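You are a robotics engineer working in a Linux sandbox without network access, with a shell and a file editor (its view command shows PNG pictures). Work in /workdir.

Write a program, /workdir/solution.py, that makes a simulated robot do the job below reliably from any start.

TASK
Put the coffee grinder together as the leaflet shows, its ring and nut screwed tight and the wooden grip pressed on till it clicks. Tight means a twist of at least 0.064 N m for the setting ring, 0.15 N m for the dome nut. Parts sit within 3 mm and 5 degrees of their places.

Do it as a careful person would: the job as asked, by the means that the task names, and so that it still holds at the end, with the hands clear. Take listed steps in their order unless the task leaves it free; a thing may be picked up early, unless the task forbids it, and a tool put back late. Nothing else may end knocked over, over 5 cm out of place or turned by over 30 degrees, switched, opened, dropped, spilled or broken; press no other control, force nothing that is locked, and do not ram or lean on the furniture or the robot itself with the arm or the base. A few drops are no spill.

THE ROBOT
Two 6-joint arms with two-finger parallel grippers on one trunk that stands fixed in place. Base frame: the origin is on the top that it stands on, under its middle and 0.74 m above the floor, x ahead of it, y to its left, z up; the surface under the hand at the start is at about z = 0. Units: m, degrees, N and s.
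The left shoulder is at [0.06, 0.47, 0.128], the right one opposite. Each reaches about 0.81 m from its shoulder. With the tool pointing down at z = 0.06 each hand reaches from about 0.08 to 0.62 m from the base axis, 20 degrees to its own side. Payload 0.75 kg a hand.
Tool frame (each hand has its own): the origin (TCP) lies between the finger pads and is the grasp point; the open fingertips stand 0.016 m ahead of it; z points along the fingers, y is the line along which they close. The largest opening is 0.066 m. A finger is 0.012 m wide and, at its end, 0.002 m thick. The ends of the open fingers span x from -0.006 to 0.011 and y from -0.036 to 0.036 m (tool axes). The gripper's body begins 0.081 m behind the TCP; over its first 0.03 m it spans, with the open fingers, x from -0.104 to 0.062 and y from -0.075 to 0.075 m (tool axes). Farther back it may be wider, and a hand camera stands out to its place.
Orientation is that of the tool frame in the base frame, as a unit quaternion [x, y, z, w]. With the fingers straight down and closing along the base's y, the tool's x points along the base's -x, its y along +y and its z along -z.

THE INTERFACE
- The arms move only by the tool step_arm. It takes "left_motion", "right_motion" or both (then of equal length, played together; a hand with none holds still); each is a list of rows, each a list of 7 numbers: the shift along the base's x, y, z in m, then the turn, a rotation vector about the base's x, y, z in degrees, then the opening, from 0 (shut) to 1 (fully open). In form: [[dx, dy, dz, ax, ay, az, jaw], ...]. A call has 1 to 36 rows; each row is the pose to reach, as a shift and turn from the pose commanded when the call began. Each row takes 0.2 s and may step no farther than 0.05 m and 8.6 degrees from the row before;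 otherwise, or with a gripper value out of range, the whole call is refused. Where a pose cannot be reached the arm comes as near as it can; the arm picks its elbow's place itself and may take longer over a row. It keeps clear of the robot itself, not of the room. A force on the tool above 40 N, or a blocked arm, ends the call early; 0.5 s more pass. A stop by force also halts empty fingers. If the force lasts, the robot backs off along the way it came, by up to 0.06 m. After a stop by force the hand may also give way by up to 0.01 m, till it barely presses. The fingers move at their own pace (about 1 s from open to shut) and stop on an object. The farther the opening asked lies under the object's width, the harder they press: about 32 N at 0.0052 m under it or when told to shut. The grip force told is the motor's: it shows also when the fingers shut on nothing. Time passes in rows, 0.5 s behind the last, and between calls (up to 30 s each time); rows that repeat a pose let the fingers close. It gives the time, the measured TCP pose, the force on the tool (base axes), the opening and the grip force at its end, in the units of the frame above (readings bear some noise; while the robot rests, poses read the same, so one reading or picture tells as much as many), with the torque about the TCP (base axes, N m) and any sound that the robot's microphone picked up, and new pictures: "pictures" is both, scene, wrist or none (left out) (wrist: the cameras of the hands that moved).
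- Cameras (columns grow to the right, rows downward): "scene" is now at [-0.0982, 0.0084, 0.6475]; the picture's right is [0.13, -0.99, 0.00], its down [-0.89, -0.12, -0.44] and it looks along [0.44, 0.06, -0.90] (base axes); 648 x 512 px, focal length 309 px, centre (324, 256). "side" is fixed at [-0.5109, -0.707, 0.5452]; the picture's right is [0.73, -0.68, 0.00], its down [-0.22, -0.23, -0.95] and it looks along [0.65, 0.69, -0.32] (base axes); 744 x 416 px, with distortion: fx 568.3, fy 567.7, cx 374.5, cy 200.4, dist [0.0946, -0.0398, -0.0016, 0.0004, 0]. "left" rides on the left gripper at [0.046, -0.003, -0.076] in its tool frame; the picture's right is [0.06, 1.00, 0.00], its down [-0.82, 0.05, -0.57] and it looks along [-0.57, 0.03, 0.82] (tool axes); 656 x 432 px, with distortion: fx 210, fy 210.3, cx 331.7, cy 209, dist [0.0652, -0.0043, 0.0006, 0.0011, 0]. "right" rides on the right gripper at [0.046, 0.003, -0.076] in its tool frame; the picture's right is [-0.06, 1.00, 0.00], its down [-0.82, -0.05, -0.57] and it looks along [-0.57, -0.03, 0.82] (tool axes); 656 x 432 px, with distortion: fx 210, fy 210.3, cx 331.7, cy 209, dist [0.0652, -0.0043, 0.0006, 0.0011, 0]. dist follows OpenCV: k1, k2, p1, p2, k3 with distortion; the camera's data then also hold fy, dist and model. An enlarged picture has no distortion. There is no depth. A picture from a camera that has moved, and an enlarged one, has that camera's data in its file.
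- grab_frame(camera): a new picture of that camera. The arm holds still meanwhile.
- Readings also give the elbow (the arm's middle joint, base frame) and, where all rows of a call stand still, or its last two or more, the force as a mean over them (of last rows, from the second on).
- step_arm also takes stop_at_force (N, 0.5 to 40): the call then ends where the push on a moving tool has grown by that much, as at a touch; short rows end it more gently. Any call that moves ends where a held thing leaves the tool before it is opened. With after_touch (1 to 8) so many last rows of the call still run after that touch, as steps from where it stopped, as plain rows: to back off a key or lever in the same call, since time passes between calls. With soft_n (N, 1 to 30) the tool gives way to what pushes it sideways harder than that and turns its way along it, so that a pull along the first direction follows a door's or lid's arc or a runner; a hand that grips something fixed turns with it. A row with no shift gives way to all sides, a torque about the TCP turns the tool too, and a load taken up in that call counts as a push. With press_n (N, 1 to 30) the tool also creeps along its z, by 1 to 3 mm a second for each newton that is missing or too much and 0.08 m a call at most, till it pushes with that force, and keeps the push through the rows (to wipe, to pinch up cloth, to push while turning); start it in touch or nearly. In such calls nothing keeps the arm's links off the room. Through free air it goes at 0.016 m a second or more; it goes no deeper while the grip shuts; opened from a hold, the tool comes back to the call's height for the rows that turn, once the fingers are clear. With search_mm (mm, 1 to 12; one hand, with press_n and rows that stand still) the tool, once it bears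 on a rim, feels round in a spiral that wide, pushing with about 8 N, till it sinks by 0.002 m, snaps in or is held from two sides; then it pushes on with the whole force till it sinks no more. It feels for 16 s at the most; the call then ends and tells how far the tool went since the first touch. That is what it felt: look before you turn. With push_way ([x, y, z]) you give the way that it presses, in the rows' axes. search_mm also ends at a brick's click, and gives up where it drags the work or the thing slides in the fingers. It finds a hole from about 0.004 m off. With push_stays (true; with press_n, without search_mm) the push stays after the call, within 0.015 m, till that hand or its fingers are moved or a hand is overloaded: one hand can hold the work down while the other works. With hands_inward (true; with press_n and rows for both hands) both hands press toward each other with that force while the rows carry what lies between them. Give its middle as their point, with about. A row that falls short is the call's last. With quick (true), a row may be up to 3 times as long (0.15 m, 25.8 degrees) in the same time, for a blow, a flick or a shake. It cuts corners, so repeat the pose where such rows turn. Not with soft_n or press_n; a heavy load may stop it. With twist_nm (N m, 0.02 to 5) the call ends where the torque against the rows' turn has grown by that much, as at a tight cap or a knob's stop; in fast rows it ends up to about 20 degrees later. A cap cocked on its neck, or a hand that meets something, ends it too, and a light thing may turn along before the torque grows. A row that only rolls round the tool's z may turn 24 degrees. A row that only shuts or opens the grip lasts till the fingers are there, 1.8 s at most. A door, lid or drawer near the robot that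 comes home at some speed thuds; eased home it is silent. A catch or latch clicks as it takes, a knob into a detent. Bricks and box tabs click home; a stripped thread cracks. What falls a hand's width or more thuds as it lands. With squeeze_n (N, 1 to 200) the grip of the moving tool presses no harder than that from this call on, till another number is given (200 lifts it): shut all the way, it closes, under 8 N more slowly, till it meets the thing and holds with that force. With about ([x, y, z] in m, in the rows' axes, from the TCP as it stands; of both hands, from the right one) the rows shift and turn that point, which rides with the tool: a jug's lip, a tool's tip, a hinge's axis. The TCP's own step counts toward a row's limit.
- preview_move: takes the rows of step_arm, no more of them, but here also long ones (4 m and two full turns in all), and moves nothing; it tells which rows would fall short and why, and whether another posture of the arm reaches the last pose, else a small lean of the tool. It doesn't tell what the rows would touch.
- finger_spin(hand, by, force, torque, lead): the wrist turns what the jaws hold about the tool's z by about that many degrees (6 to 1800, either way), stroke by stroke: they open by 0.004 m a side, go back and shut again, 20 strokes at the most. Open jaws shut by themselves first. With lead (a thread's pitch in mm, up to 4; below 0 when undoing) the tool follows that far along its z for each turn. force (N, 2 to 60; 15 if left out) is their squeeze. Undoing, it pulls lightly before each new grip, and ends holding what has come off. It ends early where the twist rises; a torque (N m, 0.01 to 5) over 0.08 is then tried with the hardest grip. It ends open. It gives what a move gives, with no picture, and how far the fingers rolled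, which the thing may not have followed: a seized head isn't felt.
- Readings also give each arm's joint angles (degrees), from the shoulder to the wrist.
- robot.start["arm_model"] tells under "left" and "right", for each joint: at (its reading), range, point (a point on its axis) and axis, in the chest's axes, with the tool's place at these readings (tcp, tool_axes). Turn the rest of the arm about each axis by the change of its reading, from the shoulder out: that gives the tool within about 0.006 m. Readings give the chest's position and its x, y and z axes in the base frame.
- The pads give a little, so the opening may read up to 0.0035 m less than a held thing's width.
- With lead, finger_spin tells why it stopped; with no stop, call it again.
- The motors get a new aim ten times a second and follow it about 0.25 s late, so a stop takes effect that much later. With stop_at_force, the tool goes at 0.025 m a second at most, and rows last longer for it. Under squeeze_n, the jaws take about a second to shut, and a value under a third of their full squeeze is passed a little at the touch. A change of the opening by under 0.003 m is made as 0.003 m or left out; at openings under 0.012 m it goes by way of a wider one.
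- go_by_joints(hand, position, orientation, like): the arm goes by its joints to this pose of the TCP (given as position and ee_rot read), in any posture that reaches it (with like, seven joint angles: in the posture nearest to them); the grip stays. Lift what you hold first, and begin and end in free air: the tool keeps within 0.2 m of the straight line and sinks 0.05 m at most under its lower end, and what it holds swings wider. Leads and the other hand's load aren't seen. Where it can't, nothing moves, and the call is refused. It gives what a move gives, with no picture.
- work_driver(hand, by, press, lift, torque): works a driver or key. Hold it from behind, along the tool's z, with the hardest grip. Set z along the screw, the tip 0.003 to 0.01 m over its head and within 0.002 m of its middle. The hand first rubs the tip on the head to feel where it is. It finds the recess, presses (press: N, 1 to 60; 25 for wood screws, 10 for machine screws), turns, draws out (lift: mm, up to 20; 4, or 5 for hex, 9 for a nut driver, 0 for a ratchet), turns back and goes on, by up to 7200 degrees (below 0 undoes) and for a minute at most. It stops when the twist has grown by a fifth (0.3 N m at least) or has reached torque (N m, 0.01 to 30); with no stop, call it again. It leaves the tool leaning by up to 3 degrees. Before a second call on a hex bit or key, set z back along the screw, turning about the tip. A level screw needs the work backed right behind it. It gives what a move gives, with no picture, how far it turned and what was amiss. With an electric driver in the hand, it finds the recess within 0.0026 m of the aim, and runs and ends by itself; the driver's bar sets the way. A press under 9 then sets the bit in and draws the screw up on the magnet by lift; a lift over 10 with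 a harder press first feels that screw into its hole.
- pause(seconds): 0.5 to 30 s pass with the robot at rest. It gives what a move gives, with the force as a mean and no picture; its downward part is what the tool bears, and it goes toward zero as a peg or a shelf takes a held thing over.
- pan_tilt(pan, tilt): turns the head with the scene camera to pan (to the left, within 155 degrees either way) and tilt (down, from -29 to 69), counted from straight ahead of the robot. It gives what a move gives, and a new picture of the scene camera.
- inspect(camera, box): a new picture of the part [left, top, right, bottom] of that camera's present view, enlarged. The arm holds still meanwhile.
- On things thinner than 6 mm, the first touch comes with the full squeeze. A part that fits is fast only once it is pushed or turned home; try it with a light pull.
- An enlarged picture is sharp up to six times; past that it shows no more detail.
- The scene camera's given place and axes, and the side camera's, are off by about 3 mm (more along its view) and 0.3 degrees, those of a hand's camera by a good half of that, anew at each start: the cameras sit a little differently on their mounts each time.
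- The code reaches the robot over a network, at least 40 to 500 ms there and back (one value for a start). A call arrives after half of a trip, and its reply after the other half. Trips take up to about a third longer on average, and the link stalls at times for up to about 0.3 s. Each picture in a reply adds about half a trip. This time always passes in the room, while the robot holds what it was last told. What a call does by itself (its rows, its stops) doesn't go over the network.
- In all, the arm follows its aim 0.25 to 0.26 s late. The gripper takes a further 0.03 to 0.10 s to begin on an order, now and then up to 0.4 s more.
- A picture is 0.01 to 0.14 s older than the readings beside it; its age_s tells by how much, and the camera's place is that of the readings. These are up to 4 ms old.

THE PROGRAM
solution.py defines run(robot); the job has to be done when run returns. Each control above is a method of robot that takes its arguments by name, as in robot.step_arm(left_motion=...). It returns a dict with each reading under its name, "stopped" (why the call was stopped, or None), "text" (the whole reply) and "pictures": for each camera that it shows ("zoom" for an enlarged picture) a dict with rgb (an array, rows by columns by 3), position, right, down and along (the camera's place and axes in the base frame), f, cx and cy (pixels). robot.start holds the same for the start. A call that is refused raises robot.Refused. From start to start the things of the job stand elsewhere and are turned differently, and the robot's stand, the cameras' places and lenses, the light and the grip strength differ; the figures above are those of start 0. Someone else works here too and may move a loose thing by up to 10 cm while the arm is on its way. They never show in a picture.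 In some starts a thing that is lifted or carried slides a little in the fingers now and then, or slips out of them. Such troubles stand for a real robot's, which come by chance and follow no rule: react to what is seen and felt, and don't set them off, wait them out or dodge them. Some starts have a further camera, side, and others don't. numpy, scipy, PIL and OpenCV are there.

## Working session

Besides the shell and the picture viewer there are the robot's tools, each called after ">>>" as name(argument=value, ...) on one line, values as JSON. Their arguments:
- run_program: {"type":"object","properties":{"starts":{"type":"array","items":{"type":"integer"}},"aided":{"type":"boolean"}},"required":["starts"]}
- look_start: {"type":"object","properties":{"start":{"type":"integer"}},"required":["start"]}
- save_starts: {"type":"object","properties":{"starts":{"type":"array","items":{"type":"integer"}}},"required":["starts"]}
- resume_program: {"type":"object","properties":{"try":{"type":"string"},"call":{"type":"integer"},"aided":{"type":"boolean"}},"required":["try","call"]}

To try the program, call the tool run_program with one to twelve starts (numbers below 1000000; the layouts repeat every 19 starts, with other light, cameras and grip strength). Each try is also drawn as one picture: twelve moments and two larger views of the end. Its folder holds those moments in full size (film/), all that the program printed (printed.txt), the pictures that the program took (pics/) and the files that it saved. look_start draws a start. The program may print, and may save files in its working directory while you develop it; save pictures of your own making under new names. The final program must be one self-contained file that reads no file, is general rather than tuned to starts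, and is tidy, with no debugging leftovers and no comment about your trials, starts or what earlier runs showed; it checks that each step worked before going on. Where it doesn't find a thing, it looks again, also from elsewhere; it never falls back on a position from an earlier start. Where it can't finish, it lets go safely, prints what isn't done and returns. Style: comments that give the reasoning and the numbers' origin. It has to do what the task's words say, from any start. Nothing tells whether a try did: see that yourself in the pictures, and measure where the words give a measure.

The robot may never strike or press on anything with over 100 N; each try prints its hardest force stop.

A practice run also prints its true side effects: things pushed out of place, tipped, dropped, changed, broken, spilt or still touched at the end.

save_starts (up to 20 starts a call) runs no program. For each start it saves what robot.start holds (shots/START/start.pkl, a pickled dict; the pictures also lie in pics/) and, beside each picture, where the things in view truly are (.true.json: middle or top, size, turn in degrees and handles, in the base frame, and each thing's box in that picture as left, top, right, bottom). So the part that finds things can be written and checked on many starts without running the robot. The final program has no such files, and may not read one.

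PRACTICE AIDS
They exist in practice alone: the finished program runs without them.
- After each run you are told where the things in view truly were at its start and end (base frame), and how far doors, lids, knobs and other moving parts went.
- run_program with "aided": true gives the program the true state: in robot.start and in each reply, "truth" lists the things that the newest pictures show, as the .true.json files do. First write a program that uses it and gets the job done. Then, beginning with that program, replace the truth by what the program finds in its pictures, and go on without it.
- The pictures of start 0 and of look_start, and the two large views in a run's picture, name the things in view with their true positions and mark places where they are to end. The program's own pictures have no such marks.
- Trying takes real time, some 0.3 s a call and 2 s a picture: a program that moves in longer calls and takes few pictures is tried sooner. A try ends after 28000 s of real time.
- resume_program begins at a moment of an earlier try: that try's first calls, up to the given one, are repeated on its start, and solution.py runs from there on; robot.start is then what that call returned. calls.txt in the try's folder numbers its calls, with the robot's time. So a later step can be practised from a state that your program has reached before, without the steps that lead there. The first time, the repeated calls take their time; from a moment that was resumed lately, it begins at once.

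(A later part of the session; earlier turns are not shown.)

```bash
cd /workdir/dev; cat src/80_steps.py
```

```text
# ---------------------------------------------------------------------------------------------
# The steps of the leaflet
# ---------------------------------------------------------------------------------------------

TAIL = 0.085  # from the crank's hub to its pin
# Where a part's aim lies at each try (mm, and degrees for a keyed part). The first two trust the pictures.
DITHER = [(0, 0, 0), (0, 0, 0), (1.5, 0, -1.5), (-0.8, 1.3, 1.5), (-0.8, -1.3, 3)]


def see_body(cell, arm):
    if not cell.look(arm, BODY) and not cell.look(None, BODY):
        cell.lose(BODY)
        raise Trouble('the body is not where it was')


def hold_fast(cell, arm):
    if not see_load(cell, arm):
        raise Trouble(f'the {arm.load} has turned in the fingers')


def put_drawer_in(cell):
    """The opening is only 1.4 mm wider than the drawer. So the drawer goes in askew, one corner
    first, is pushed against that side of the opening, and is straightened there."""
    if DRAWER in cell.mounted():
        return shut_drawer(cell)
    tell_front(cell)
    make_room(cell)
    arm, _ = fetch(cell, DRAWER, drawer_run(cell))
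    back = pose((0, 0.0566, 0))

    def aim(out, up=0.0, aside=0.0, skew=0.0):
        return drawer_at(cell, out, up) @ back @ pose((aside, 0, 0), rz(skew)) @ inv(back) @ inv(cell.belief.values[DRAWER])

    def standing_out():
        return (DRAWER.hold - apply(inv(drawer_at(cell, 0)) @ cell.frame_of(DRAWER), DRAWER.hold))[1]

    # The drawer's back is over the body's base plate from 98 mm out, and meets the opening at 86 mm.
    arm.travel(aim(0.105, 0.03))
    hold_fast(cell, arm)
    see_body(cell, arm)
    arm.line(aim(0.094, 0.008), speed=0.05)
    for side, further in ((1, 0), (-1, 0), (1, 1.5 * MM), (-1, 1.5 * MM)):
        hold_fast(cell, arm)
        skew, off = side * rad(8), side * (2.5 * MM + further)
        arm.line(aim(0.093, 0.5 * MM, -off, skew), speed=0.03, free=False)
        arm.settle(aim(0.093, 0.5 * MM, -off, skew), MM, (cell.belief.values[DRAWER] @ back)[:3, 3], 0.8 * MM, tries=3)
        for way in ((0.086, 0, -off, skew), (0.086, 0, off, skew), (0.084, 0, off, skew / 4), (0.078, 0, off / 2), (0.07, 0), (0.058, 0), (0.047, 0)):
            arm.line(aim(*way), speed=0.025, free=False)
            if standing_out() > way[0] + 0.006:
                break
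        if standing_out() < 0.066:
            break
        arm.line(aim(0.094, 0.003), speed=0.03, free=False)
        cell.belief.loosen(BODY, spread([1.5, 1.5, 0], [0, 0, 1.5]))
        see_body(cell, arm)
    else:
        raise Trouble('the drawer does not go into its opening')
    out = standing_out()
    cell.hand_over(DRAWER, BODY, spread(1, 1))
    cell.belief.put(DRAWER, inv(cell.frame_of(BODY)) @ drawer_at(cell, out), spread([0.6, 2, 1], [3, 0.5, 1]))
    arm.grip(WIDEST)
    arm.line(shifted(arm.tool(), UP * 0.035 - cell.frame_of(BODY)[:3, 1] * 0.03), speed=0.06)
    shut_drawer(cell)


def shut_drawer(cell):
    """Pushes on the knob with the fingertips nearly shut."""
    def standing_out():
        return -(inv(drawer_at(cell, 0)) @ cell.frame_of(DRAWER))[1, 3]

    options = []
    for arm, facing, lean in itertools.product(cell.arms, DRAWER.facings, rad(LEANS)):
        pusher = hand_at(np.array([0, -0.0625, 0.02]), facing, lean)
        frames = [drawer_at(cell, out, up) @ pusher for out, up in ((0, 0), (standing_out() + 0.01, 0), (standing_out() + 0.01, 0.03))]
        options.append((burden(cell, arm, frames, 0.005, (DRAWER,)) + abs(lean) + norm(gap(arm.tool(), frames[2])[3:]) / 2, arm, pusher))
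    cost, arm, pusher = min(options, key=lambda option: option[0])
    if cost == np.inf:
        raise Trouble('no hand can shut the drawer')
    make_way(cell, arm)
    arm.travel(drawer_at(cell, standing_out() + 0.012, 0.035) @ pusher, 0.005)
    arm.line(drawer_at(cell, standing_out() + 0.012) @ pusher, speed=0.06)
    for out in (0.025, 0.01, *np.arange(0.002, -0.012, -0.003)):
        if out < standing_out():
            arm.line(drawer_at(cell, out) @ pusher, speed=0.04, free=False)
            if arm.miss(drawer_at(cell, out) @ pusher) @ cell.frame_of(BODY)[:3, 1] < (-0.0035 if out < 0 else -0.008):
                break
    out = max(-(inv(drawer_at(cell, 0) @ pusher) @ arm.tool())[:3, 3] @ pusher[1, :3], 0)
    arm.line(drawer_at(cell, out + 0.012) @ pusher)
    arm.opening = WIDEST
    arm.line(drawer_at(cell, out + 0.04, 0.035) @ pusher)
    cell.belief.loosen(BODY, spread([1, 3, 0], [0, 0, 1.5], cell.frame_of(BODY)))
    cell.belief.put(DRAWER, inv(cell.frame_of(BODY)) @ drawer_at(cell, out), spread([0.6, 1.5, 0.3], 0.4))
    see_body(cell, arm)
    cell.look(arm, DRAWER)
    if standing_out() > 2.2 * MM:
        raise Trouble('the drawer is not shut')


def seat_of(cell, part, yaw, up=0.0):
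    """A part's pose on its way down to its seat. Up high it is centred on the shaft's tip, since the
    shaft may lean till the hopper holds it; lower down on the body's axis."""
    if part is GRIP:
        return pose(apply(cell.frame_of(CRANK), (TAIL, 0, 0.008)) + UP * up, rz(yaw))
    body = cell.frame_of(BODY)
    place = apply(body, (0, 0, part.seat + up))
    if SHAFT in cell.mounted():
        tip = apply(cell.frame_of(SHAFT), (0, 0, SHAFT.height))
        place[:2] += (tip - place)[:2] * np.clip((part.seat + up - HOPPER.seat) / 0.06, 0, 1)
    return pose(place, rz(yaw_of(cell.frame_of(SHAFT) if part is CRANK else body) + yaw))


def put_on(cell, part, mark=None, yaws=None, free=0.0, floor=-4 * MM, within=3 * MM):
    """Takes a part and lowers it onto its seat. The mark is the part by which it is aimed; it
    comes down by the height called free below the grinder's top before it can meet anything.
    Gives the arm, which still holds it."""
    clear = grinder_top(cell) - seat_of(cell, part, 0)[2, 3]
    goals = {yaw: [seat_of(cell, part, yaw, up) for up in (0, clear + 0.018)] for yaw in (part.yaws if yaws is None else yaws)}
    arm, yaw = fetch(cell, part, goals)
    play = {CRANK: rad(9), BURR: rad(2), HOPPER: rad(1.5)}.get(part, 0)

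    def aim(up, stray=(0, 0, 0)):
        stray = dither + stray
        return shifted(seat_of(cell, part, yaw + stray[2] * play, up), stray * [MM, MM, 0]) @ inv(cell.belief.values[part])

    def feel_around(up, radius):
        ring = [(radius * np.cos(angle), radius * np.sin(angle), radius * np.sin(2 * angle) / 2) for angle in np.linspace(0, 2 * np.pi, 13)]
        arm.follow([arm.joints_for(aim(up, stray)) for stray in ring], free=False)

    # It first stops short of the axis, where the camera sees past the part.
    dither = np.zeros(3)
    hover = shifted(aim(clear + 0.016), -0.02 * aim(0)[:3, 0] * [1, 1, 0])
    arm.travel(hover if arm.reaches(hover) else aim(clear + 0.016))
    up = clear - free + 0.004
    for attempt, dither in enumerate(np.array(DITHER)):
        hold_fast(cell, arm)
        see_body(cell, arm)
        if mark:
            see_crank(cell, arm) if mark is CRANK else cell.look(arm, mark)
        if part is SHAFT:  # the hand's camera looks along it and can't tell well how it hangs
            cell.look(None, SHAFT)
        if not attempt and free:
            arm.line(aim(clear + 0.008))
        arm.line(aim(up), speed=0.05, free=not attempt)
        arm.settle(aim(up), 0.7 * MM, cell.belief.values[part][:3, 3], tries=4)
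        up = lower(cell, arm, aim, floor)
        for radius in (1.6, 2.6):
            if up > within and part is not SHAFT:
                feel_around(up - 3 * MM, radius)
                up = lower(cell, arm, aim, floor)
        see_load(cell, arm)
        up = (cell.frame_of(part) - seat_of(cell, part, yaw))[2, 3]
        if up < within:
            return arm
        up += 0.006
        arm.line(aim(up), speed=0.03, free=False)
        cell.belief.loosen(BODY, spread([0.5, 0.5, 0], [0, 0, 0.5]))
        if SHAFT in cell.mounted():
            cell.belief.loosen(SHAFT, spread(0, [0.3, 0.3, 10] if HOPPER in cell.mounted() else [1.5, 1.5, 10]))
    raise Trouble(f'the {part} does not go down onto its seat')


def leave_on(cell, arm, shift=0.6, lean=0.6):
    """Lets a part go on its seat, which centres it to within so many mm and degrees, and sees that it stays."""
    part = arm.load
    let_go(cell, arm, BODY, max(grinder_top(cell), cell.frame_of(part)[2, 3] + part.height) + 0.012)
    seat = seat_of(cell, GRIP, 0, MM) if part is GRIP else cell.frame_of(BODY) @ pose(UP * part.seat, rz(yaw_of(cell.belief.values[part])))
    cell.belief.put(part, inv(cell.frame_of(BODY)) @ seat, spread([shift, shift, 0.7], [lean, lean, 3]))
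    if not cell.look(arm, part, least=0.35) and not cell.look(None, part, least=0.35):
        cell.lose(part)
        raise Trouble(f'the {part} is not on its seat')


def put_burr_in(cell):
    leave_on(cell, put_on(cell, BURR, free=0.009))


def put_shaft_in(cell):
    leave_on(cell, put_on(cell, SHAFT, BURR, rad(ALL_ROUND), free=0.019), lean=1.5)


def put_spring_on(cell):
    leave_on(cell, put_on(cell, SPRING, SHAFT), shift=1, lean=1.5)


def put_hopper_on(cell):
    leave_on(cell, put_on(cell, HOPPER, SHAFT, free=0.03), shift=0.4, lean=0.3)
    cell.belief.put(SHAFT, pose(UP * SHAFT.seat, rz(yaw_of(cell.belief.values[SHAFT]))), spread(0.4, [0.25, 0.25, 15]))


def put_ring_on(cell):
    leave_on(cell, put_on(cell, RING, SHAFT))


def put_washer_on(cell):
    leave_on(cell, put_on(cell, WASHER, SHAFT))


def put_spacer_on(cell):
    leave_on(cell, put_on(cell, SPACER, SHAFT))


def put_crank_on(cell):
    """The crank has to point where the other hand can hold it for the nut. If none of the square's
    four ways does, the shaft is turned first."""
    def choices(turn):
        cranks = {yaw: seat_of(cell, CRANK, yaw - turn) for yaw in SHAFT.yaws}
        goals = {yaw: [crank, shifted(crank, UP * 0.035)] for yaw, crank in cranks.items() if best_hold(cell, crank)}
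        return [yaw for yaw, goal in goals.items() if any(burden(cell, arm, [each @ grasp for each in goal], CRANK.width + LOOSE, (CRANK,)) < 1.5
                                                          for (_, _, grasp), arm in itertools.product(grasps(CRANK), cell.arms))]

    arm = nearest_arm(cell)
    for _ in range(3):
        make_way(cell, arm)
        arm.travel(on_axis(arm, apply(cell.frame_of(SHAFT), (0, 0, SHAFT.height + 0.012)), 0) @ pose((-0.025, 0, 0)), WIDEST)
        cell.belief.loosen(SHAFT, spread(0, [0, 0, 30]))
        see_body(cell, arm)
        cell.look(arm, SHAFT)
        yaws = choices(0)
        if yaws:
            arm = put_on(cell, CRANK, SHAFT, yaws, floor=-1 * MM)
            let_go(cell, arm, BODY, grinder_top(cell) + 0.02)
            return see_crank(cell, arm)
        turn = max(rad([45, 30, 60, 15, 75]), key=lambda turn: len(choices(turn)))
        flats = wrap(yaw_of(on_axis(arm, cell.frame_of(SHAFT)[:3, 3], 0)) - yaw_of(cell.frame_of(SHAFT)), np.pi / 2)
        spin(cell, arm, SHAFT, 0.118, flats, turn)
    raise Trouble('there is no way to put the crank on')


def see_crank(cell, arm):
    """The crank may swing round with the shaft. Till the nut is tight it may also droop by 13 degrees."""
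    yaw = yaw_of(cell.belief.values[CRANK])
    for droop, swing in ((0, 8), (6, 8), (12, 8), (0, 30), (10, 30), (0, 90)):
        cell.belief.put(CRANK, pose(UP * CRANK.seat, rz(yaw) @ ry(rad(droop))), spread([0.7, 0.7, 1], [2, 2.5, swing], rz(yaw)))
        if cell.look(arm, CRANK, least=0.5):
            if GRIP in cell.mounted():
                cell.belief.put(GRIP, inv(cell.frame_of(BODY)) @ seat_of(cell, GRIP, 0), spread(1, 1))
            return
    raise Trouble('the crank is not seen on the shaft')


def put_nut_on(cell):
    leave_on(cell, put_on(cell, NUT, SHAFT), lean=1.5)


# Screwing

STROKE = rad(140)  # the last joint rolls this far to either side


def nearest_arm(cell):
    return min(cell.arms, key=lambda arm: norm(arm.shoulder - cell.frame_of(BODY)[:3, 3]))


def on_axis(arm, point, roll):
    """The tool pointing down with its tips at a point and its last joint at the given angle. The axis
    of that joint passes a millimetre beside the point, so that the part lies well on the pads."""
    frame = pose(point + UP * GRIP_POINT[2], ry(np.pi))
    return frame @ pose(axes=rz(roll - arm.side * arm.joints_for(frame)[5])) @ pose((-MM, 0, 0))


def spin(cell, arm, part, height, roll, angle):
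    """Takes the shaft, or the nut on it, at a height on that part, and turns it gently clockwise with all that it carries."""
    def aim(up, roll):
        return on_axis(arm, apply(cell.frame_of(part), UP * (height + up)), roll)

    arm.travel(aim(0.045, roll), part.width + LOOSE)
    see_body(cell, arm)
    cell.look(arm, part)
    arm.line(aim(0, roll), speed=0.05)
    arm.settle(aim(0, roll), MM, (0, 0, GRIP_POINT[2]), MM, tries=4)
    arm.grip(0, 15)
    arm.send([arm.command @ pose(axes=rz(each)) for each in angle * (1 - np.cos(np.linspace(0, np.pi, 4 + int(angle / rad(5))))) / 2])
    arm.grip(part.width + LOOSE)
    arm.line(aim(0.045, arm.roll()), speed=0.07)
    for each in {SHAFT, CRANK, NUT, GRIP} & {*cell.mounted()}:
        cell.belief.put(each, pose(axes=rz(-angle)) @ cell.belief.values[each], spread(0.5, [0.4, 0.4, 5]))


def wind(arm, tight):
    """One clockwise stroke. Tells whether the twist has come to the tight one."""
    while arm.roll() < STROKE - rad(8):
        if arm.turn(STROKE - arm.roll(), twist_nm=0.08):
            break
        # That stop also comes by chance, so the twist is felt in small steps.
        twists = []
        while arm.roll() < STROKE + rad(15) and (len(twists) < 4 or max(twists[-3:]) > 0.08):
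            arm.turn(rad(3))
            twists.append(arm.twist())
            if len(twists) > 1 and min(twists[-2:]) > tight:
                return True
    return False


def screw_down(cell, arm, part, home, pitch, tight, squeeze):
    """Turns a part down its thread, stroke by stroke, till it is tight near the height called home."""
    def aim(up, roll=-STROKE):
        return on_axis(arm, apply(cell.frame_of(part), part.hold + UP * up), roll)

    arm.travel(aim(grinder_top(cell) + 0.012 - cell.frame_of(part)[2, 3]), part.width + LOOSE)
    see_body(cell, arm)
    cell.look(arm, part)
    for _ in range(14):
        arm.line(aim(0), speed=0.05)
        arm.settle(aim(0), MM, (0, 0, GRIP_POINT[2]), MM, tries=4)
        arm.grip(0, squeeze)
        if abs(arm.width() - part.width + 1.5 * MM) > 4 * MM:
            raise Trouble(f'the fingers missed the {part}')
        arm.send([shifted(arm.command, -UP * 3 * MM)])  # the thread draws the part down
        is_tight = wind(arm, tight)
        height = max(cell.belief.values[part][2, 3] - pitch * (arm.roll() + STROKE) / (2 * np.pi), home)
        arm.grip(part.width + LOOSE)
        arm.resume()
        arm.follow(arm.between([arm.joints(), arm.joints_for(aim(MM, arm.roll() if is_tight else -STROKE))]))
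        cell.belief.put(part, pose(UP * height), spread([0.4, 0.4, 0.7], 0.5))
        cell.look(arm, part, least=0.35)
        if is_tight and cell.belief.values[part][2, 3] < (home + part.seat) / 2:
            cell.belief.put(part, pose(UP * home), spread([0.5, 0.5, 0.4], 0.4))
            return
        if is_tight:
            arm.follow(arm.between([arm.joints(), arm.joints_for(aim(MM))]))
    raise Trouble(f'the {part} does not come tight')


def rise(cell, arm):
    arm.line(shifted(arm.tool(), UP * (grinder_top(cell) + 0.015 - apply(arm.tool(), GRIP_POINT)[2])), speed=0.07)


def tighten_ring(cell):
    arm = nearest_arm(cell)
    make_way(cell, arm)
    screw_down(cell, arm, RING, 0.1392, 1.5 * MM, tight=0.14, squeeze=18)
    rise(cell, arm)


def best_hold(cell, crank):
    """How one hand can hold the crank's tail from the side while the other turns the nut over it.
    Gives both arms and the holding tool's pose on the crank, or None."""
    options = []
    for turner, holder in itertools.permutations(cell.arms):
        rolls = [on_axis(turner, apply(cell.frame_of(BODY), UP * NUT.seat), roll) for roll in np.linspace(-STROKE, STROKE, 9)]
        cost = burden(cell, turner, [rolls[4], shifted(rolls[4], UP * 0.03)], NUT.width + LOOSE, PARTS)
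        swept = np.concatenate([turner.balls(turner.joints_for(each), NUT.width + LOOSE)[-40:] for each in rolls])
        for lean, skew in itertools.product(rad([-70, 70, -60, -80]), rad([0, 15, -15, 30, -30])):
            hold = backed(hand_at(np.array([TAIL, 0, 0.004]), np.pi * (lean > 0) + skew, lean), -0.004)
            frames = [crank @ hold, shifted(crank @ hold, -UP * 0.02), backed(crank @ hold, 0.04)]
            total = cost + burden(cell, holder, frames, 0.04, (CRANK,)) + abs(skew)
            if total < np.inf:
                balls = holder.balls(holder.joints_for(frames[0]), 0.022)
                apart = np.min(norm(balls[:, None, :3] - swept[:, :3], axis=2) - balls[:, 3:] - swept[:, 3])
                options += [(total + max(0.03 - apart, 0) * 100, turner, holder, hold)] * bool(apart > 0.008)
    return min(options, key=lambda option: option[0])[1:] if options else None


def level_crank(cell):
    return pose(apply(cell.frame_of(BODY), UP * CRANK.seat), rz(yaw_of(cell.frame_of(CRANK))))


def tighten_nut(cell):
    """The shaft turns freely, so the other hand holds the crank, level, against the twist."""
    way = best_hold(cell, level_crank(cell))
    if not way:
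        raise Trouble('no hand can hold the crank')
    turner, holder, hold = way
    planned = level_crank(cell)

    def at_tail(crank):
        return shifted(planned @ hold, apply(crank, (TAIL, 0, 0.004)) - apply(planned, (TAIL, 0, 0.004)))

    make_way(cell, holder)
    holder.travel(backed(at_tail(cell.frame_of(CRANK)), 0.04), 0.04)
    see_crank(cell, holder)
    if norm(gap(planned, level_crank(cell))[3:]) > rad(15):
        raise Trouble('the crank has swung round')
    holder.line(at_tail(cell.frame_of(CRANK)), speed=0.05)
    holder.settle(at_tail(cell.frame_of(CRANK)), 2 * MM)
    holder.grip(0, 15)
    if not 0.016 < holder.width() < 0.025:
        raise Trouble('the fingers missed the crank')
    goal = at_tail(level_crank(cell))
    holder.line(goal, speed=0.04, free=False)
    holder.line(shifted(goal, -UP * holder.miss(goal)[2]), speed=0.04, free=False)
    cell.belief.put(CRANK, inv(cell.frame_of(BODY)) @ level_crank(cell), spread(0.7, [1, 2, 2]))
    screw_down(cell, turner, NUT, 0.1773, MM, tight=0.27, squeeze=200)
    rise(cell, turner)
    holder.grip(0.04)
    holder.line(backed(holder.tool(), 0.04), speed=0.06)
    holder.park()


# The wooden grip

def swing_crank(cell, yaw):
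    """Turns the crank to a direction on the body by its nut; clockwise only, which can't loosen that."""
    arm = nearest_arm(cell)
    for _ in range(5):
        angle = (yaw_of(cell.belief.values[CRANK]) - yaw + rad(3)) % (2 * np.pi) - rad(3)
        if angle < rad(3):
            return
        angle = min(angle, 2 * STROKE)
        make_way(cell, arm)
        spin(cell, arm, NUT, NUT.hold[2], -angle / 2, angle)
        arm.park()
        see_crank(cell, None)
    raise Trouble('the crank does not stay where it is turned to')


def best_pinch(cell, crank):
    """How a hand can come from the side, with one finger over the grip and one under the crank.
    Gives the cost, the arm and the tool's pose on the crank."""
    options = []
    for arm, skew, side, rise in itertools.product(cell.arms, rad(np.arange(-90, 91, 15)), (1, -1), rad([0, 8])):
        axes = rz(np.pi + skew) @ ry(np.pi / 2 + rise) @ rz(side * np.pi / 2)
        pinch = pose((TAIL, 0, 0.0225) - axes @ (GRIP_POINT - (0, 0, 0.004)), axes)
        cost = burden(cell, arm, [crank @ backed(pinch, away) for away in (0, 0.025, 0.05)], WIDEST, (CRANK, GRIP))
        options.append((cost + abs(skew) / 3 + 4 * rise, arm, pinch))
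    return min(options, key=lambda option: option[0])


def put_grip_on(cell):
    """First the crank is turned, if need be, to where the grip can be put on and pressed."""
    def cost(turn):
        crank = level_crank(cell) @ pose(axes=rz(-turn))
        goals = {yaw: [crank @ pose((TAIL, 0, up), rz(yaw)) for up in (0.008, 0.045)] for yaw in GRIP.yaws}
        pinch = best_pinch(cell, crank)[0]
        return pinch + 1.5 * (turn > 0) + (0 if pinch < np.inf and best_way(cell, GRIP, goals, (CRANK,)) else 3)

    turn = min(rad(np.arange(0, 360, 30)), key=cost) if cost(0) > 1.5 else 0
    swing_crank(cell, yaw_of(cell.belief.values[CRANK]) - turn)
    cell.snaps = 0
    leave_on(cell, put_on(cell, GRIP, CRANK, floor=-1 * MM, within=4.5 * MM), shift=1, lean=1.5)


def press_grip(cell):
    """The grip and the crank's tail are squeezed together, so that the press doesn't tip the grinder."""
    if cell.snaps:
        return
    cost, arm, pinch = best_pinch(cell, level_crank(cell))
    if cost == np.inf:
        raise Trouble('no hand can press the grip')
    make_way(cell, arm)
    arm.travel(backed(cell.frame_of(CRANK) @ pinch, 0.05), WIDEST)
    see_crank(cell, arm)
    arm.line(cell.frame_of(CRANK) @ pinch, speed=0.05)
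    arm.settle(cell.frame_of(CRANK) @ pinch, 1.5 * MM)
    arm.grip(0)
    arm.send([arm.command] * 3)
    arm.grip(WIDEST)
    arm.line(backed(arm.tool(), 0.05), speed=0.06)
    see_crank(cell, arm)
    if not cell.snaps:
        raise Trouble('the grip has not clicked')


def finish(cell):
    """Turns the crank as in the leaflet's last picture, and sees that the parts which show are in place."""
    swing_crank(cell, 0)
    make_way(cell)
    see_body(cell, None)
    missing = [str(part) for part in (HOPPER, NUT, GRIP) if not cell.look(None, part, least=0.35)]
    if missing:
        raise Trouble(f'the {" and the ".join(missing)} cannot be seen in place')


# Each step with the part that it puts on, if any.
STEPS = [('drawer in', put_drawer_in, None), ('ring burr in', put_burr_in, BURR), ('shaft in', put_shaft_in, SHAFT),
         ('spring on', put_spring_on, SPRING), ('hopper on', put_hopper_on, HOPPER), ('setting ring on', put_ring_on, RING),
         ('setting ring tight', tighten_ring, None), ('washer on', put_washer_on, WASHER), ('spacer on', put_spacer_on, SPACER),
         ('crank on', put_crank_on, CRANK), ('dome nut on', put_nut_on, NUT), ('dome nut tight', tighten_nut, None),
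         ('wooden grip on', put_grip_on, GRIP), ('wooden grip pressed', press_grip, None), ('last check', finish, None)]
```

```bash
cd /workdir/dev; cat src/75_find.py; cat src/90_run.py
```

```text
# ---------------------------------------------------------------------------------------------
# Finding things. Colour tells where a part may be, and its outline in an enlarged picture decides.
# ---------------------------------------------------------------------------------------------

# Warmth, greenness and brightness from the logarithms of red, green and blue. Counted from the
# table's own, they hardly change with the light or the camera.
TONES = np.array([[1, 0, -1], [-0.5, 1, -0.5], [1 / 3, 1 / 3, 1 / 3]], np.float32)
# In the order of the search: each part's tones, and the radius (mm) of a patch that has them.
LOOKS = {BODY: (0.57, -0.13, -0.75, 45), BOARD: (0.39, -0.05, 0.03, 50), HOPPER: (0.87, -0.14, -1.24, 36), DRAWER: (0.61, -0.04, -0.39, 28),
         SHAFT: (0.25, -0.06, -0.5, 8), WASHER: (0.1, -0.12, 0.09, 9), CRANK: (0.04, -0.08, -0.82, 8), BURR: (0.1, -0.04, -0.67, 20),
         GRIP: (0.46, -0.03, -0.02, 12), NUT: (0.88, 0.16, -0.48, 10), RING: (1.0, 0.13, -0.6, 12), SPACER: (0.0, 0.02, -1.4, 6),
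         SPRING: (0.02, -0.08, -0.22, 7)}
ON_BOARD = {SHAFT: (0.025, 0.08, 0.008), WASHER: (-0.03, 0.02, 0.018)}  # in its socket, and on its peg
PITCH = 0.003
GROUND = np.stack(np.meshgrid(np.arange(-0.06, 0.72, PITCH), np.arange(-0.81, 0.81, PITCH), indexing='ij'), axis=-1)
# Shares of an outline that count as a find from afar, from near by, and at a pinch for a big thing. By chance up to
# 0.45 of it is found, and from afar up to 0.75 on a thing of similar shape.
SURE, CLOSE, LIKELY = 0.78, 0.6, 0.55


def corners_of(blocks):
    around = np.array([(np.cos(angle), np.sin(angle), z) for angle in rad(np.arange(22.5, 360, 45)) for z in (-1, 1)])
    radius = blocks[:, None, 6:] * (1, 1, 0)
    return blocks[:, None, :3] + (blocks[:, None, 3:6] - radius) * np.sign(around) + radius * around * 1.1


class Overview:
    """A camera's whole view, with its colours counted from the table's."""

    def __init__(self, cell, arm):
        self.cell, self.arm, self.picture = cell, arm, cell.picture(arm)
        self.back = inv(cell.eye(arm, self.picture)(cell.belief.values))
        self.reached = np.min([norm(GROUND - each.shoulder[:2], axis=-1) for each in cell.arms], axis=0) < 0.66
        self.robot = self.mask(corners_of(ROBOT_BLOCKS))
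        for each in cell.arms:
            if each is arm:
                self.robot |= self.mask(apply(arm.tool(), fingers(arm.width()).corners).reshape(2, -1, 3))
            else:
                q = each.joints()
                limbs = [each.shoulder, each.links(q)[0], apply(each.tool(q), (0, 0, -HAND)), apply(each.tool(q), GRIP_POINT)]
                self.robot |= self.mask(corners_of(np.array([(*p, 0.04, 0.04, 0.04, 0.04) for p in pair])).reshape(-1, 3) for pair in zip(limbs, limbs[1:]))
        tones = np.log(self.picture.rgb + np.float32(8)) @ TONES.T
        middle = self.reached & (self.on_plane(~self.robot, 0) > 0.9) & (np.abs(GROUND - (0.25, 0)) < (0.25, 0.4)).all(axis=-1)
        samples = self.on_plane(tones, 0)[middle]
        self.tones = tones - np.median(samples[samples[:, 1] > np.median(samples[:, 1])], axis=0)
        self.bare = (np.abs(self.tones) < (0.25, 0.06, 0.7)).all(axis=-1)

    def mask(self, clouds):
        """The pixels within the outlines of some clouds of points."""
        mask = np.zeros(self.picture.size[::-1], np.uint8)
        for cloud in clouds:
            seen = apply(self.back, cloud)
            if np.any(seen[:, 2] > 0.01):
                cv2.fillConvexPoly(mask, cv2.convexHull(self.picture.pixels(seen[seen[:, 2] > 0.01]).round().astype(np.int32)), 1)
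        return mask > 0

    def known(self, *but):
        clouds = [apply(self.cell.frame_of(part), corners_of(part.blocks)) for part in self.cell.things() if part not in but]
        return self.robot | self.mask(np.concatenate(clouds) if clouds else [])

    def on_plane(self, image, height, ground=GROUND):
        """An image as it falls on the ground's grid, lifted to a height."""
        pixels = self.picture.pixels(apply(self.back, np.dstack([ground, np.full(ground.shape[:2], height)])))
        return cv2.remap(image.astype(np.float32), pixels.astype(np.float32), None, cv2.INTER_LINEAR)

    def spots(self, part, count):
        """The likeliest places of a part: patches that nothing else explains, with free table around
        them. Colour only ranks them, since metal may glare."""
        *tone, core = LOOKS[part]
        height = min(part.height * 0.6, 0.025) if part is not BODY else 0.06
        known = cv2.dilate(self.known(BOARD).astype(np.uint8), np.ones((3, 3))) > 0
        if BOARD in self.cell.things():
            board = self.known() & ~known
            known |= board.any() and board & (np.abs(self.tones - np.median(self.tones[board], axis=0)) < (0.15, 0.06, 0.25)).all(axis=-1)
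        tones, odd = self.on_plane(self.tones * ~known[..., None], height), 1 - self.on_plane(self.bare | known, height)
        misfit = np.sum(((cv2.GaussianBlur(tones, (0, 0), core * MM / PITCH / 2) - tone) / (0.15, 0.05, 0.3)) ** 2, axis=-1)
        inner, outer = (2 * int(radius * MM / PITCH) + 1 for radius in (1.5 * core + 3, 2 * core + 12))
        around = (cv2.blur(odd, (outer, outer)) * outer ** 2 - cv2.blur(odd, (inner, inner)) * inner ** 2) / (outer ** 2 - inner ** 2)
        merit = (cv2.GaussianBlur(odd, (0, 0), core * MM / PITCH / 2) - around - np.minimum(misfit, 12) / 24) * self.reached
        spots = []
        while len(spots) < count and merit.max() > 0.03:
            spots.append(np.r_[GROUND[np.unravel_index(merit.argmax(), merit.shape)], height])
            merit[norm(GROUND - spots[-1][:2], axis=-1) < 2 * core * MM + 0.01] = 0
        return spots

    def clutter(self):
        """Blocks for all else that stands on the table. A thing is taken to be as tall as the picture
        allows, up to the height of the leaflets."""
        other = cv2.morphologyEx((~self.bare & ~self.known()).astype(np.uint8), cv2.MORPH_OPEN, np.ones((7, 7)))
        ground, heights = GROUND[3::7, 3::7], np.arange(0, 0.265, 0.02)
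        solid = np.cumprod([self.on_plane(~other.astype(bool), height, ground) < 0.5 for height in heights], axis=0)
        blocks = []
        for row, tops in zip(ground, solid.sum(axis=0)):
            for top, run in itertools.groupby(zip(np.ceil(tops / 2) * 0.04, row), key=lambda item: item[0]):
                places = [place for _, place in run]
                if top:
                    blocks.append((*np.mean(places, axis=0), top / 2, 3.5 * PITCH, 3.5 * PITCH * len(places), top / 2, 0))
        return np.array(blocks).reshape(-1, 7)


Guess = collections.namedtuple('Guess', 'evidence share part frame doubt fitted')


def standing(cell, part, place, axes):
    """The pose of a part that rests with its middle over a place, and the doubt of that pose.
    On the board or across its edge it may lie higher, and aslant. On its side it may be rolled any way."""
    frame = resting(part, place * (1, 1, 0), axes)
    rolled = spread(0, [0, 0, 45 * (part.repeats > 1 and not is_upright(frame))], axes)
    if BOARD in cell.things() and block_distance(apply(inv(cell.frame_of(BOARD)) @ frame, part.hull) * (1, 1, 0), BOARD.blocks[:1]).min() < MM:
        return shifted(frame, UP * 0.008), spread([4, 4, 5], [8, 8, 6]) + rolled
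    return frame, spread([3, 3, 0.3], [0.15, 0.15, 6]) if is_upright(frame) else spread([3, 3, 1], [3, 3, 6]) + rolled


def home(cell, part):
    """A special pose that a lost part may have, and its doubt: on its seat if it was last over that, or its own on the board."""
    if part in cell.upset and part in PARTS[2:] and {*PARTS[:PARTS.index(part)]} <= {BODY, *cell.mounted()} and BODY not in cell.lost:
        seat = seat_of(cell, part, 0, 2 * MM)[:3, 3]
        if norm((cell.upset[part][:3, 3] - seat)[:2]) < 0.04:
            return pose(seat, rz(yaw_of(cell.upset[part]))), spread([1.5, 1.5, 3], [3, 3, 15])
    if part in ON_BOARD and BOARD in cell.things():
        return cell.frame_of(BOARD) @ pose(ON_BOARD[part]), spread([1.5, 1.5, 0.3], [0.7, 0.7, 15])
    return None


def try_out(cell, arm, picture, part, frame, doubt):
    """Each edge that is found adds to the evidence for a pose, and each missing one takes from it.
    The share of the outline that is found counts for less if the part is mostly hidden."""
    cell.note(part, frame, doubt)
    score, fitted = cell.fit(arm, picture, part, least=np.inf)
    points, shown = cell.in_sight(arm, picture, part)
    cell.lost.add(part)
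    return Guess(points * (score - LIKELY), score * min(1, 2 * shown), part, frame, doubt, fitted)


def inside_another(cell, part, frame):
    core = apply(frame, part.shape.middle + 0.6 * (part.hull - part.shape.middle))
    return any(np.mean(block_distance(apply(inv(cell.frame_of(other)), core), other.blocks[1:5] if other is BOARD else other.blocks) < 0) > 0.2
               for other in cell.things())


def guess_home(cell, arm, part):
    """With no search there are fewer chance fits, so a smaller share will do."""
    expected = home(cell, part)
    picture = expected and cell.picture(arm, apply(expected[0], part.hull), 0.01)
    guess = picture and try_out(cell, arm, picture, part, *expected)
    return guess and guess._replace(share=guess.share + 0.2)


def guess_near(cell, arm, part, spot):
    """The best pose for a part near a spot, or None."""
    stances = part.stances if part in cell.upset else part.stances[:1]
    radii = [0.008 + 0.3 * norm(np.ptp(part.hull @ stance.T, axis=0)[:2]) for stance in stances]
    picture = cell.picture(arm, spot[None], part.shape.reach + max(radii))
    if picture is None:
        return None
    eye, tried = cell.eye(arm, picture)(cell.belief.values), []

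    def on_ray(point, axes):
        ray, height = point - eye[:3, 3], apply(standing(cell, part, spot, axes)[0], part.shape.middle)[2]
        return standing(cell, part, eye[:3, 3] + ray * (height - eye[2, 3]) / ray[2], axes)

    for stance, radius in zip(stances, radii):
        repeats = part.repeats if abs(stance[2, 2]) > 0.99 else 1
        yaws = np.arange(0, 2 * np.pi / repeats, min(rad(15), 0.008 / part.shape.reach)) if repeats else [0]
        found = [eye @ frame for _, frame in search(picture, part.shape, [inv(eye) @ on_ray(spot, rz(yaw) @ stance)[0] for yaw in yaws], radius)]
        poses = [on_ray(apply(frame, part.shape.middle), rz(turn) @ frame[:3, :3])
                 for frame in found[:3 if repeats else 2] for turn in (0, np.pi)[:1 + (repeats == 1)]]
        if part is CRANK:  # across the board's edge or its rails, it slopes
            poses += [(nudged(frame, np.r_[0, 0, 0.005, frame[:3, 1] * slope], apply(frame, part.shape.middle)), doubt)
                      for frame, doubt in poses[:2] if is_upright(frame) and frame[2, 3] > 0.005 for slope in rad([-14, 14])]
        tried += [try_out(cell, arm, picture, part, *each) for each in poses if not inside_another(cell, part, each[0])]
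    return max((guess for guess in tried if not inside_another(cell, part, guess.fitted)), key=lambda guess: guess.evidence, default=None)


def accept(cell, arm, guess):
    part = guess.part
    cell.note(part, guess.frame, guess.doubt)
    if part is BODY and BODY in cell.upset and cell.upset[BODY][:3, 0] @ guess.frame[:3, 0] < 0:
        turn_round(cell, BODY)
    if not cell.look(arm, part, least=0.35):
        cell.lost.add(part)
    elif guess.frame[2, 3] > 0.05 and (cell.frame_of(part) - seat_of(cell, part, 0))[2, 3] < 2.5 * MM:
        cell.hand_over(part, BODY, spread(0, 0))


def look_for_lost(view):
    """Notes the parts that are plainly seen; these leave fewer places for the others. How a small part has
    fallen can't be told from afar. Gives the places that call for a closer look, the likeliest first."""
    cell, arm, hints = view.cell, view.arm, []
    for (count, for_big), part in itertools.product(((3, 0.7), (7, LIKELY)), LOOKS):
        if part not in cell.lost:
            continue
        big = part in (BODY, BOARD)
        least = for_big if big else np.inf if part in cell.upset else SURE
        near = (guess_near(cell, arm, part, spot) for spot in view.spots(part, count))
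        guesses = []
        for guess in filter(None, itertools.chain([guess_home(cell, arm, part)], near)):
            guesses.append(guess)
            if guess.share > max(least, SURE):
                break
        guesses.sort(key=lambda guess: -guess.share)
        if guesses and guesses[0].share > least:
            accept(cell, arm, guesses[0])
        elif not big and count > 3:
            hints += [(guess.share, part, apply(guess.fitted, part.shape.middle)) for guess in guesses[:3]]
            hints += [(1, part, apply(home(cell, part)[0], part.shape.middle))] if home(cell, part) else []
            hints += [(LIKELY, part, np.r_[cell.upset[part][:2, 3], 0.01])] if part in cell.upset else []
    return [hint[1:] for hint in sorted(hints, key=lambda hint: -hint[0])]


def look_closely(cell, place):
    """Brings a hand's camera to where it sees a place from near by and aslant, and notes the lost part that is there."""
    marks, options = place + 0.015 * np.array([(1, 0, 0), (-1, 0, 0), (0, 1, 0), (0, -1, 0)]), [(np.inf, None, None)]
    backs = {thing: inv(cell.frame_of(thing)) for thing in cell.things()}
    for arm, height, facing, lean in itertools.product(cell.arms, (0.07, 0.14, 0.22), YAWS, rad([0, 30])):
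        frame = hand_at(place + rz(facing) @ (-0.7 * height, 0, height), facing, lean)
        cost = burden(cell, arm, [frame, shifted(frame, -UP * 0.02)], WIDEST)
        if cost < np.inf and not arm.load:
            hidden = [thing.shape.hides(apply(back @ frame, CAMERA_PLACE[arm.name]), apply(back, marks)) for thing, back in backs.items()]
            options.append((cost + 12 * height + 4 * np.mean(np.any(hidden, axis=0)), arm, frame))
    _, arm, frame = min(options, key=lambda option: option[0])
    if arm:
        make_way(cell, arm)
        arm.travel(frame, WIDEST)
        guesses = []
        for part in sorted(cell.lost - {BODY, BOARD}, key=PARTS.index):
            at_home = home(cell, part) and norm((home(cell, part)[0][:3, 3] - place)[:2]) < 0.02
            guesses += [at_home and guess_home(cell, arm, part), place[2] < 0.08 and guess_near(cell, arm, part, place)]
        best = max(filter(None, guesses), key=lambda guess: guess.share, default=None)
        if best and best.share > CLOSE:
            accept(cell, arm, best)


def turn_round(cell, thing):
    cell.belief.derive(thing, lambda values: values[thing] @ pose(axes=rz(np.pi)))


def tell_front(cell):
    """The body's outline is nearly the same from the front and from behind. Colour tells them apart:
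    the opening shows the black base plate, where the back wall is as brown as the corners."""
    def views():
        yield None
        options = []
        for arm, side, skew, lean in itertools.product(cell.arms, (1, -1), rad([0, 25, -25, 50, -50]), rad([15, 0, 30, -15])):
            facing = side * np.pi / 2 + skew
            frame = cell.frame_of(BODY) @ hand_at(rz(facing) @ (-0.11, 0, 0.13), facing, lean)
            options.append((burden(cell, arm, [frame, shifted(frame, -UP * 0.015)], WIDEST) + abs(skew), arm, frame))
        for cost, arm, frame in sorted(options, key=lambda option: option[0])[:6:2]:
            if cost < np.inf:
                make_way(cell, arm)
                arm.travel(frame, WIDEST)
                see_body(cell, arm)
                yield arm

    for arm in views():
        body, eye = cell.frame_of(BODY), cell.eye(arm)(cell.belief.values)
        toward = unit(apply(inv(body), eye[:3, 3]) - (0, 0, 0.02))
        side = np.sign(toward[1])
        points = np.array([(x, side * 48.5, z) for x in (-38, 38, -12, -6, 0, 6, 12) for z in (17, 20, 23)]) * MM
        hidden = np.any([shape.hides(inv(frame)[:3, 3], apply(inv(frame) @ inv(eye) @ body, points))
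                         for shape, frame in cell.in_front(BODY, eye, None) + [(BODY.shape, inv(eye) @ body)]], axis=0)
        picture = abs(toward[1]) > 0.3 and not hidden[6:].any() and not hidden[:6].all() and cell.picture(arm, apply(body, points), 0.01)
        if picture:
            pixels = picture.pixels(apply(inv(eye) @ body, points))
            warmth = cv2.remap(np.log(cv2.blur(picture.rgb, (5, 5)) + np.float32(8)) @ TONES[0], pixels[None].astype(np.float32), None, cv2.INTER_LINEAR)[0]
            colder = np.median(warmth[:6][~hidden[:6]]) - np.median(warmth[6:])
            if not 0.12 < colder < 0.25:
                return turn_round(cell, BODY) if (colder > 0.2) != (side < 0) else None
    raise Trouble("the body's front cannot be seen")


def calibrate(cell, arm):
    """Looks at the nearest big thing from three sides, which tells the errors of the wrist's joints.
    From afar that thing may have been taken for standing the other way round."""
    thing = min({BODY, BOARD} - cell.lost, key=lambda part: norm(cell.frame_of(part)[:3, 3] - arm.shoulder) - 0.2 * (part is BODY))
    place = cell.frame_of(thing)[:3, 3]
    heading = bearing(place - arm.shoulder)

    def is_seen():
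        for least in (0.75, 0.75, 0.6, 0.6):
            if cell.look(arm, thing, least):
                return True
            turn_round(cell, thing)
        return False

    seen = []
    for facing, lean in rad([(0, 25), (90, 0), (-90, 0)]):
        frames = [hand_at(place - rz(heading) @ (back, 0, 0) + UP * 0.17, heading + facing, lean) for back in np.arange(0, 0.2, 0.02)]
        frames = [frame for frame in frames if burden(cell, arm, [frame, shifted(frame, -UP * 0.02)], WIDEST) < 1]
        if frames:
            make_way(cell, arm)
            arm.travel(frames[0], WIDEST)
            seen.append(is_seen())
    if seen and not any(seen):
        cell.lose(thing)
        raise Trouble(f'the {thing} is not where it was')
    arm.calibrated = True


def vantage_points(cell):
    """Places from which the hands' cameras see behind things."""
    for (heading, turn), arm in itertools.product(((20, 90), (55, -90), (40, 0), (0, 60), (70, 0), (65, 90)), cell.arms):
        heading = arm.side * rad(heading)
        frame = hand_at(arm.shoulder + rz(heading) @ (0.4, 0, 0.13), heading + arm.side * rad(turn))
        if not arm.load and burden(cell, arm, [frame, shifted(frame, -UP * 0.02)], WIDEST) < 2:
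            yield arm, frame


def still_there(cell, part):
    """A part that the head can't see well is taken to be where it was; a hand looks before it takes it."""
    least = 0.6 if part in (BODY, BOARD) else 0.4
    cell.belief.loosen(part, spread([1, 1, 0], [0, 0, 1]), part.shape.middle)
    picture = cell.picture(None, apply(cell.frame_of(part), part.hull), 0.008)
    return not picture or cell.in_sight(None, picture, part)[1] < 0.5 or cell.fit(None, picture, part, least)[0] >= least


def survey(cell):
    """Checks that all loose things are where they were, and looks for those that are missing: with the
    head, then from near by at each likely place, then from one vantage point after another."""
    make_way(cell)
    cell.head = Picture(cell.call('pan_tilt', pan=14, tilt=58)['pictures']['scene']).pose  # the whole table is in view
    for part in cell.things():
        if cell.carriers[part] is None and not still_there(cell, part):
            cell.lose(part)
    if CRANK in cell.mounted() and BODY not in cell.lost:
        with contextlib.suppress(Trouble):
            see_crank(cell, None)
    view = Overview(cell, None)
    hints, tour, looked_at = look_for_lost(view), vantage_points(cell), []
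    while True:
        cell.clutter = view.clutter()
        for arm in cell.arms:
            if not arm.calibrated and {BODY, BOARD} - cell.lost:
                calibrate(cell, arm)
        missing = cell.lost - {BOARD}
        if not missing:
            return
        hints = [(part, place) for part, place in hints if part in missing and all(norm(place - other) > 0.015 for other in looked_at)]
        if hints and len(looked_at) < 20:
            looked_at.append(hints[0][1])
            with contextlib.suppress(Trouble):
                look_closely(cell, looked_at[-1])
            continue
        arm, frame = next(tour, (None, None))
        if not arm:
            raise Missing(f'the {" and the ".join(map(str, missing))} cannot be found')
        make_way(cell, arm)
        arm.travel(frame, WIDEST)
        hints = look_for_lost(Overview(cell, arm))
# ---------------------------------------------------------------------------------------------
# The whole job
# ---------------------------------------------------------------------------------------------

def back_off(cell):
    """After trouble: lets go of the grinder, lifts any load clear of it and takes the hands out of the way."""
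    for arm in sorted(cell.arms, key=lambda arm: lean_of(arm.tool()), reverse=True):
        arm.resume()
        if arm.load is BODY:
            cell.hand_over(BODY, None, spread(3, 3))
        with contextlib.suppress(Trouble):
            if arm.load:
                lift_clear(cell, arm)
            elif arm.room([arm.joints()])[0] < 0.01:
                arm.grip(max(arm.opening, arm.width() + LOOSE))
                arm.line(backed(arm.tool(), 0.04), speed=0.06)
    make_way(cell)


def put_down(cell):
    """Empties the hands, standing each part on its foot if the grasp allows."""
    for arm in cell.arms:
        part = arm.load
        if part:
            back, spots = inv(cell.belief.values[part]), free_spots(cell, part)[:200:2]
            socket = [apply(cell.frame_of(BOARD), ON_BOARD[SHAFT])] if BOARD in cell.things() else []
            goals = (goal for tilt in part.tilts for spot in (socket if part is SHAFT and not tilt else spots)
                     for goal in on_table(part, spot, YAWS, tilt).values() if is_handy(goal[0] @ back))
            goal = next((goal for goal in goals if burden(cell, arm, [each @ back for each in goal], arm.width() + LOOSE, (part,)) < 2), None)
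            if goal is None:
                raise Trouble(f'there is no place to put the {part} down')
            set_down(cell, arm, shifted(goal[0], -UP * 0.002))


def stand_up(cell):
    """Brings what has fallen over back onto its foot. The shaft is taken as it lies."""
    for part, _ in itertools.product(cell.things(), range(4)):
        if part is not SHAFT and not is_upright(cell.frame_of(part)):
            turn_up(cell, part)


def attempt(cell, step, part=None):
    """Does a step, unless its part is on already. After trouble it sorts things out and begins anew."""
    troubles = []
    while True:
        try:
            if troubles:
                back_off(cell)
                survey(cell)
                put_down(cell)
                stand_up(cell)
            return None if part in cell.mounted() else step(cell)
        except Trouble as trouble:
            print(f'Trouble: {trouble}.')
            troubles.append(str(trouble))
            if troubles.count(troubles[-1]) > trouble.patience or len(troubles) > 11:
                raise


def run(robot):
    cell, left_to_do = Cell(robot), list(STEPS)
    try:
        for arm in cell.arms:
            cell.learn_mount(arm)
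        attempt(cell, survey)
        while left_to_do:
            attempt(cell, *left_to_do[0][1:])
            del left_to_do[0]
        print('The grinder is put together.')
    except (Trouble, robot.Refused):
        for tidy in (back_off, put_down, make_way):
            with contextlib.suppress(Trouble, robot.Refused):
                tidy(cell)
        print('Not done:', ', '.join(step[0] for step in left_to_do))
```

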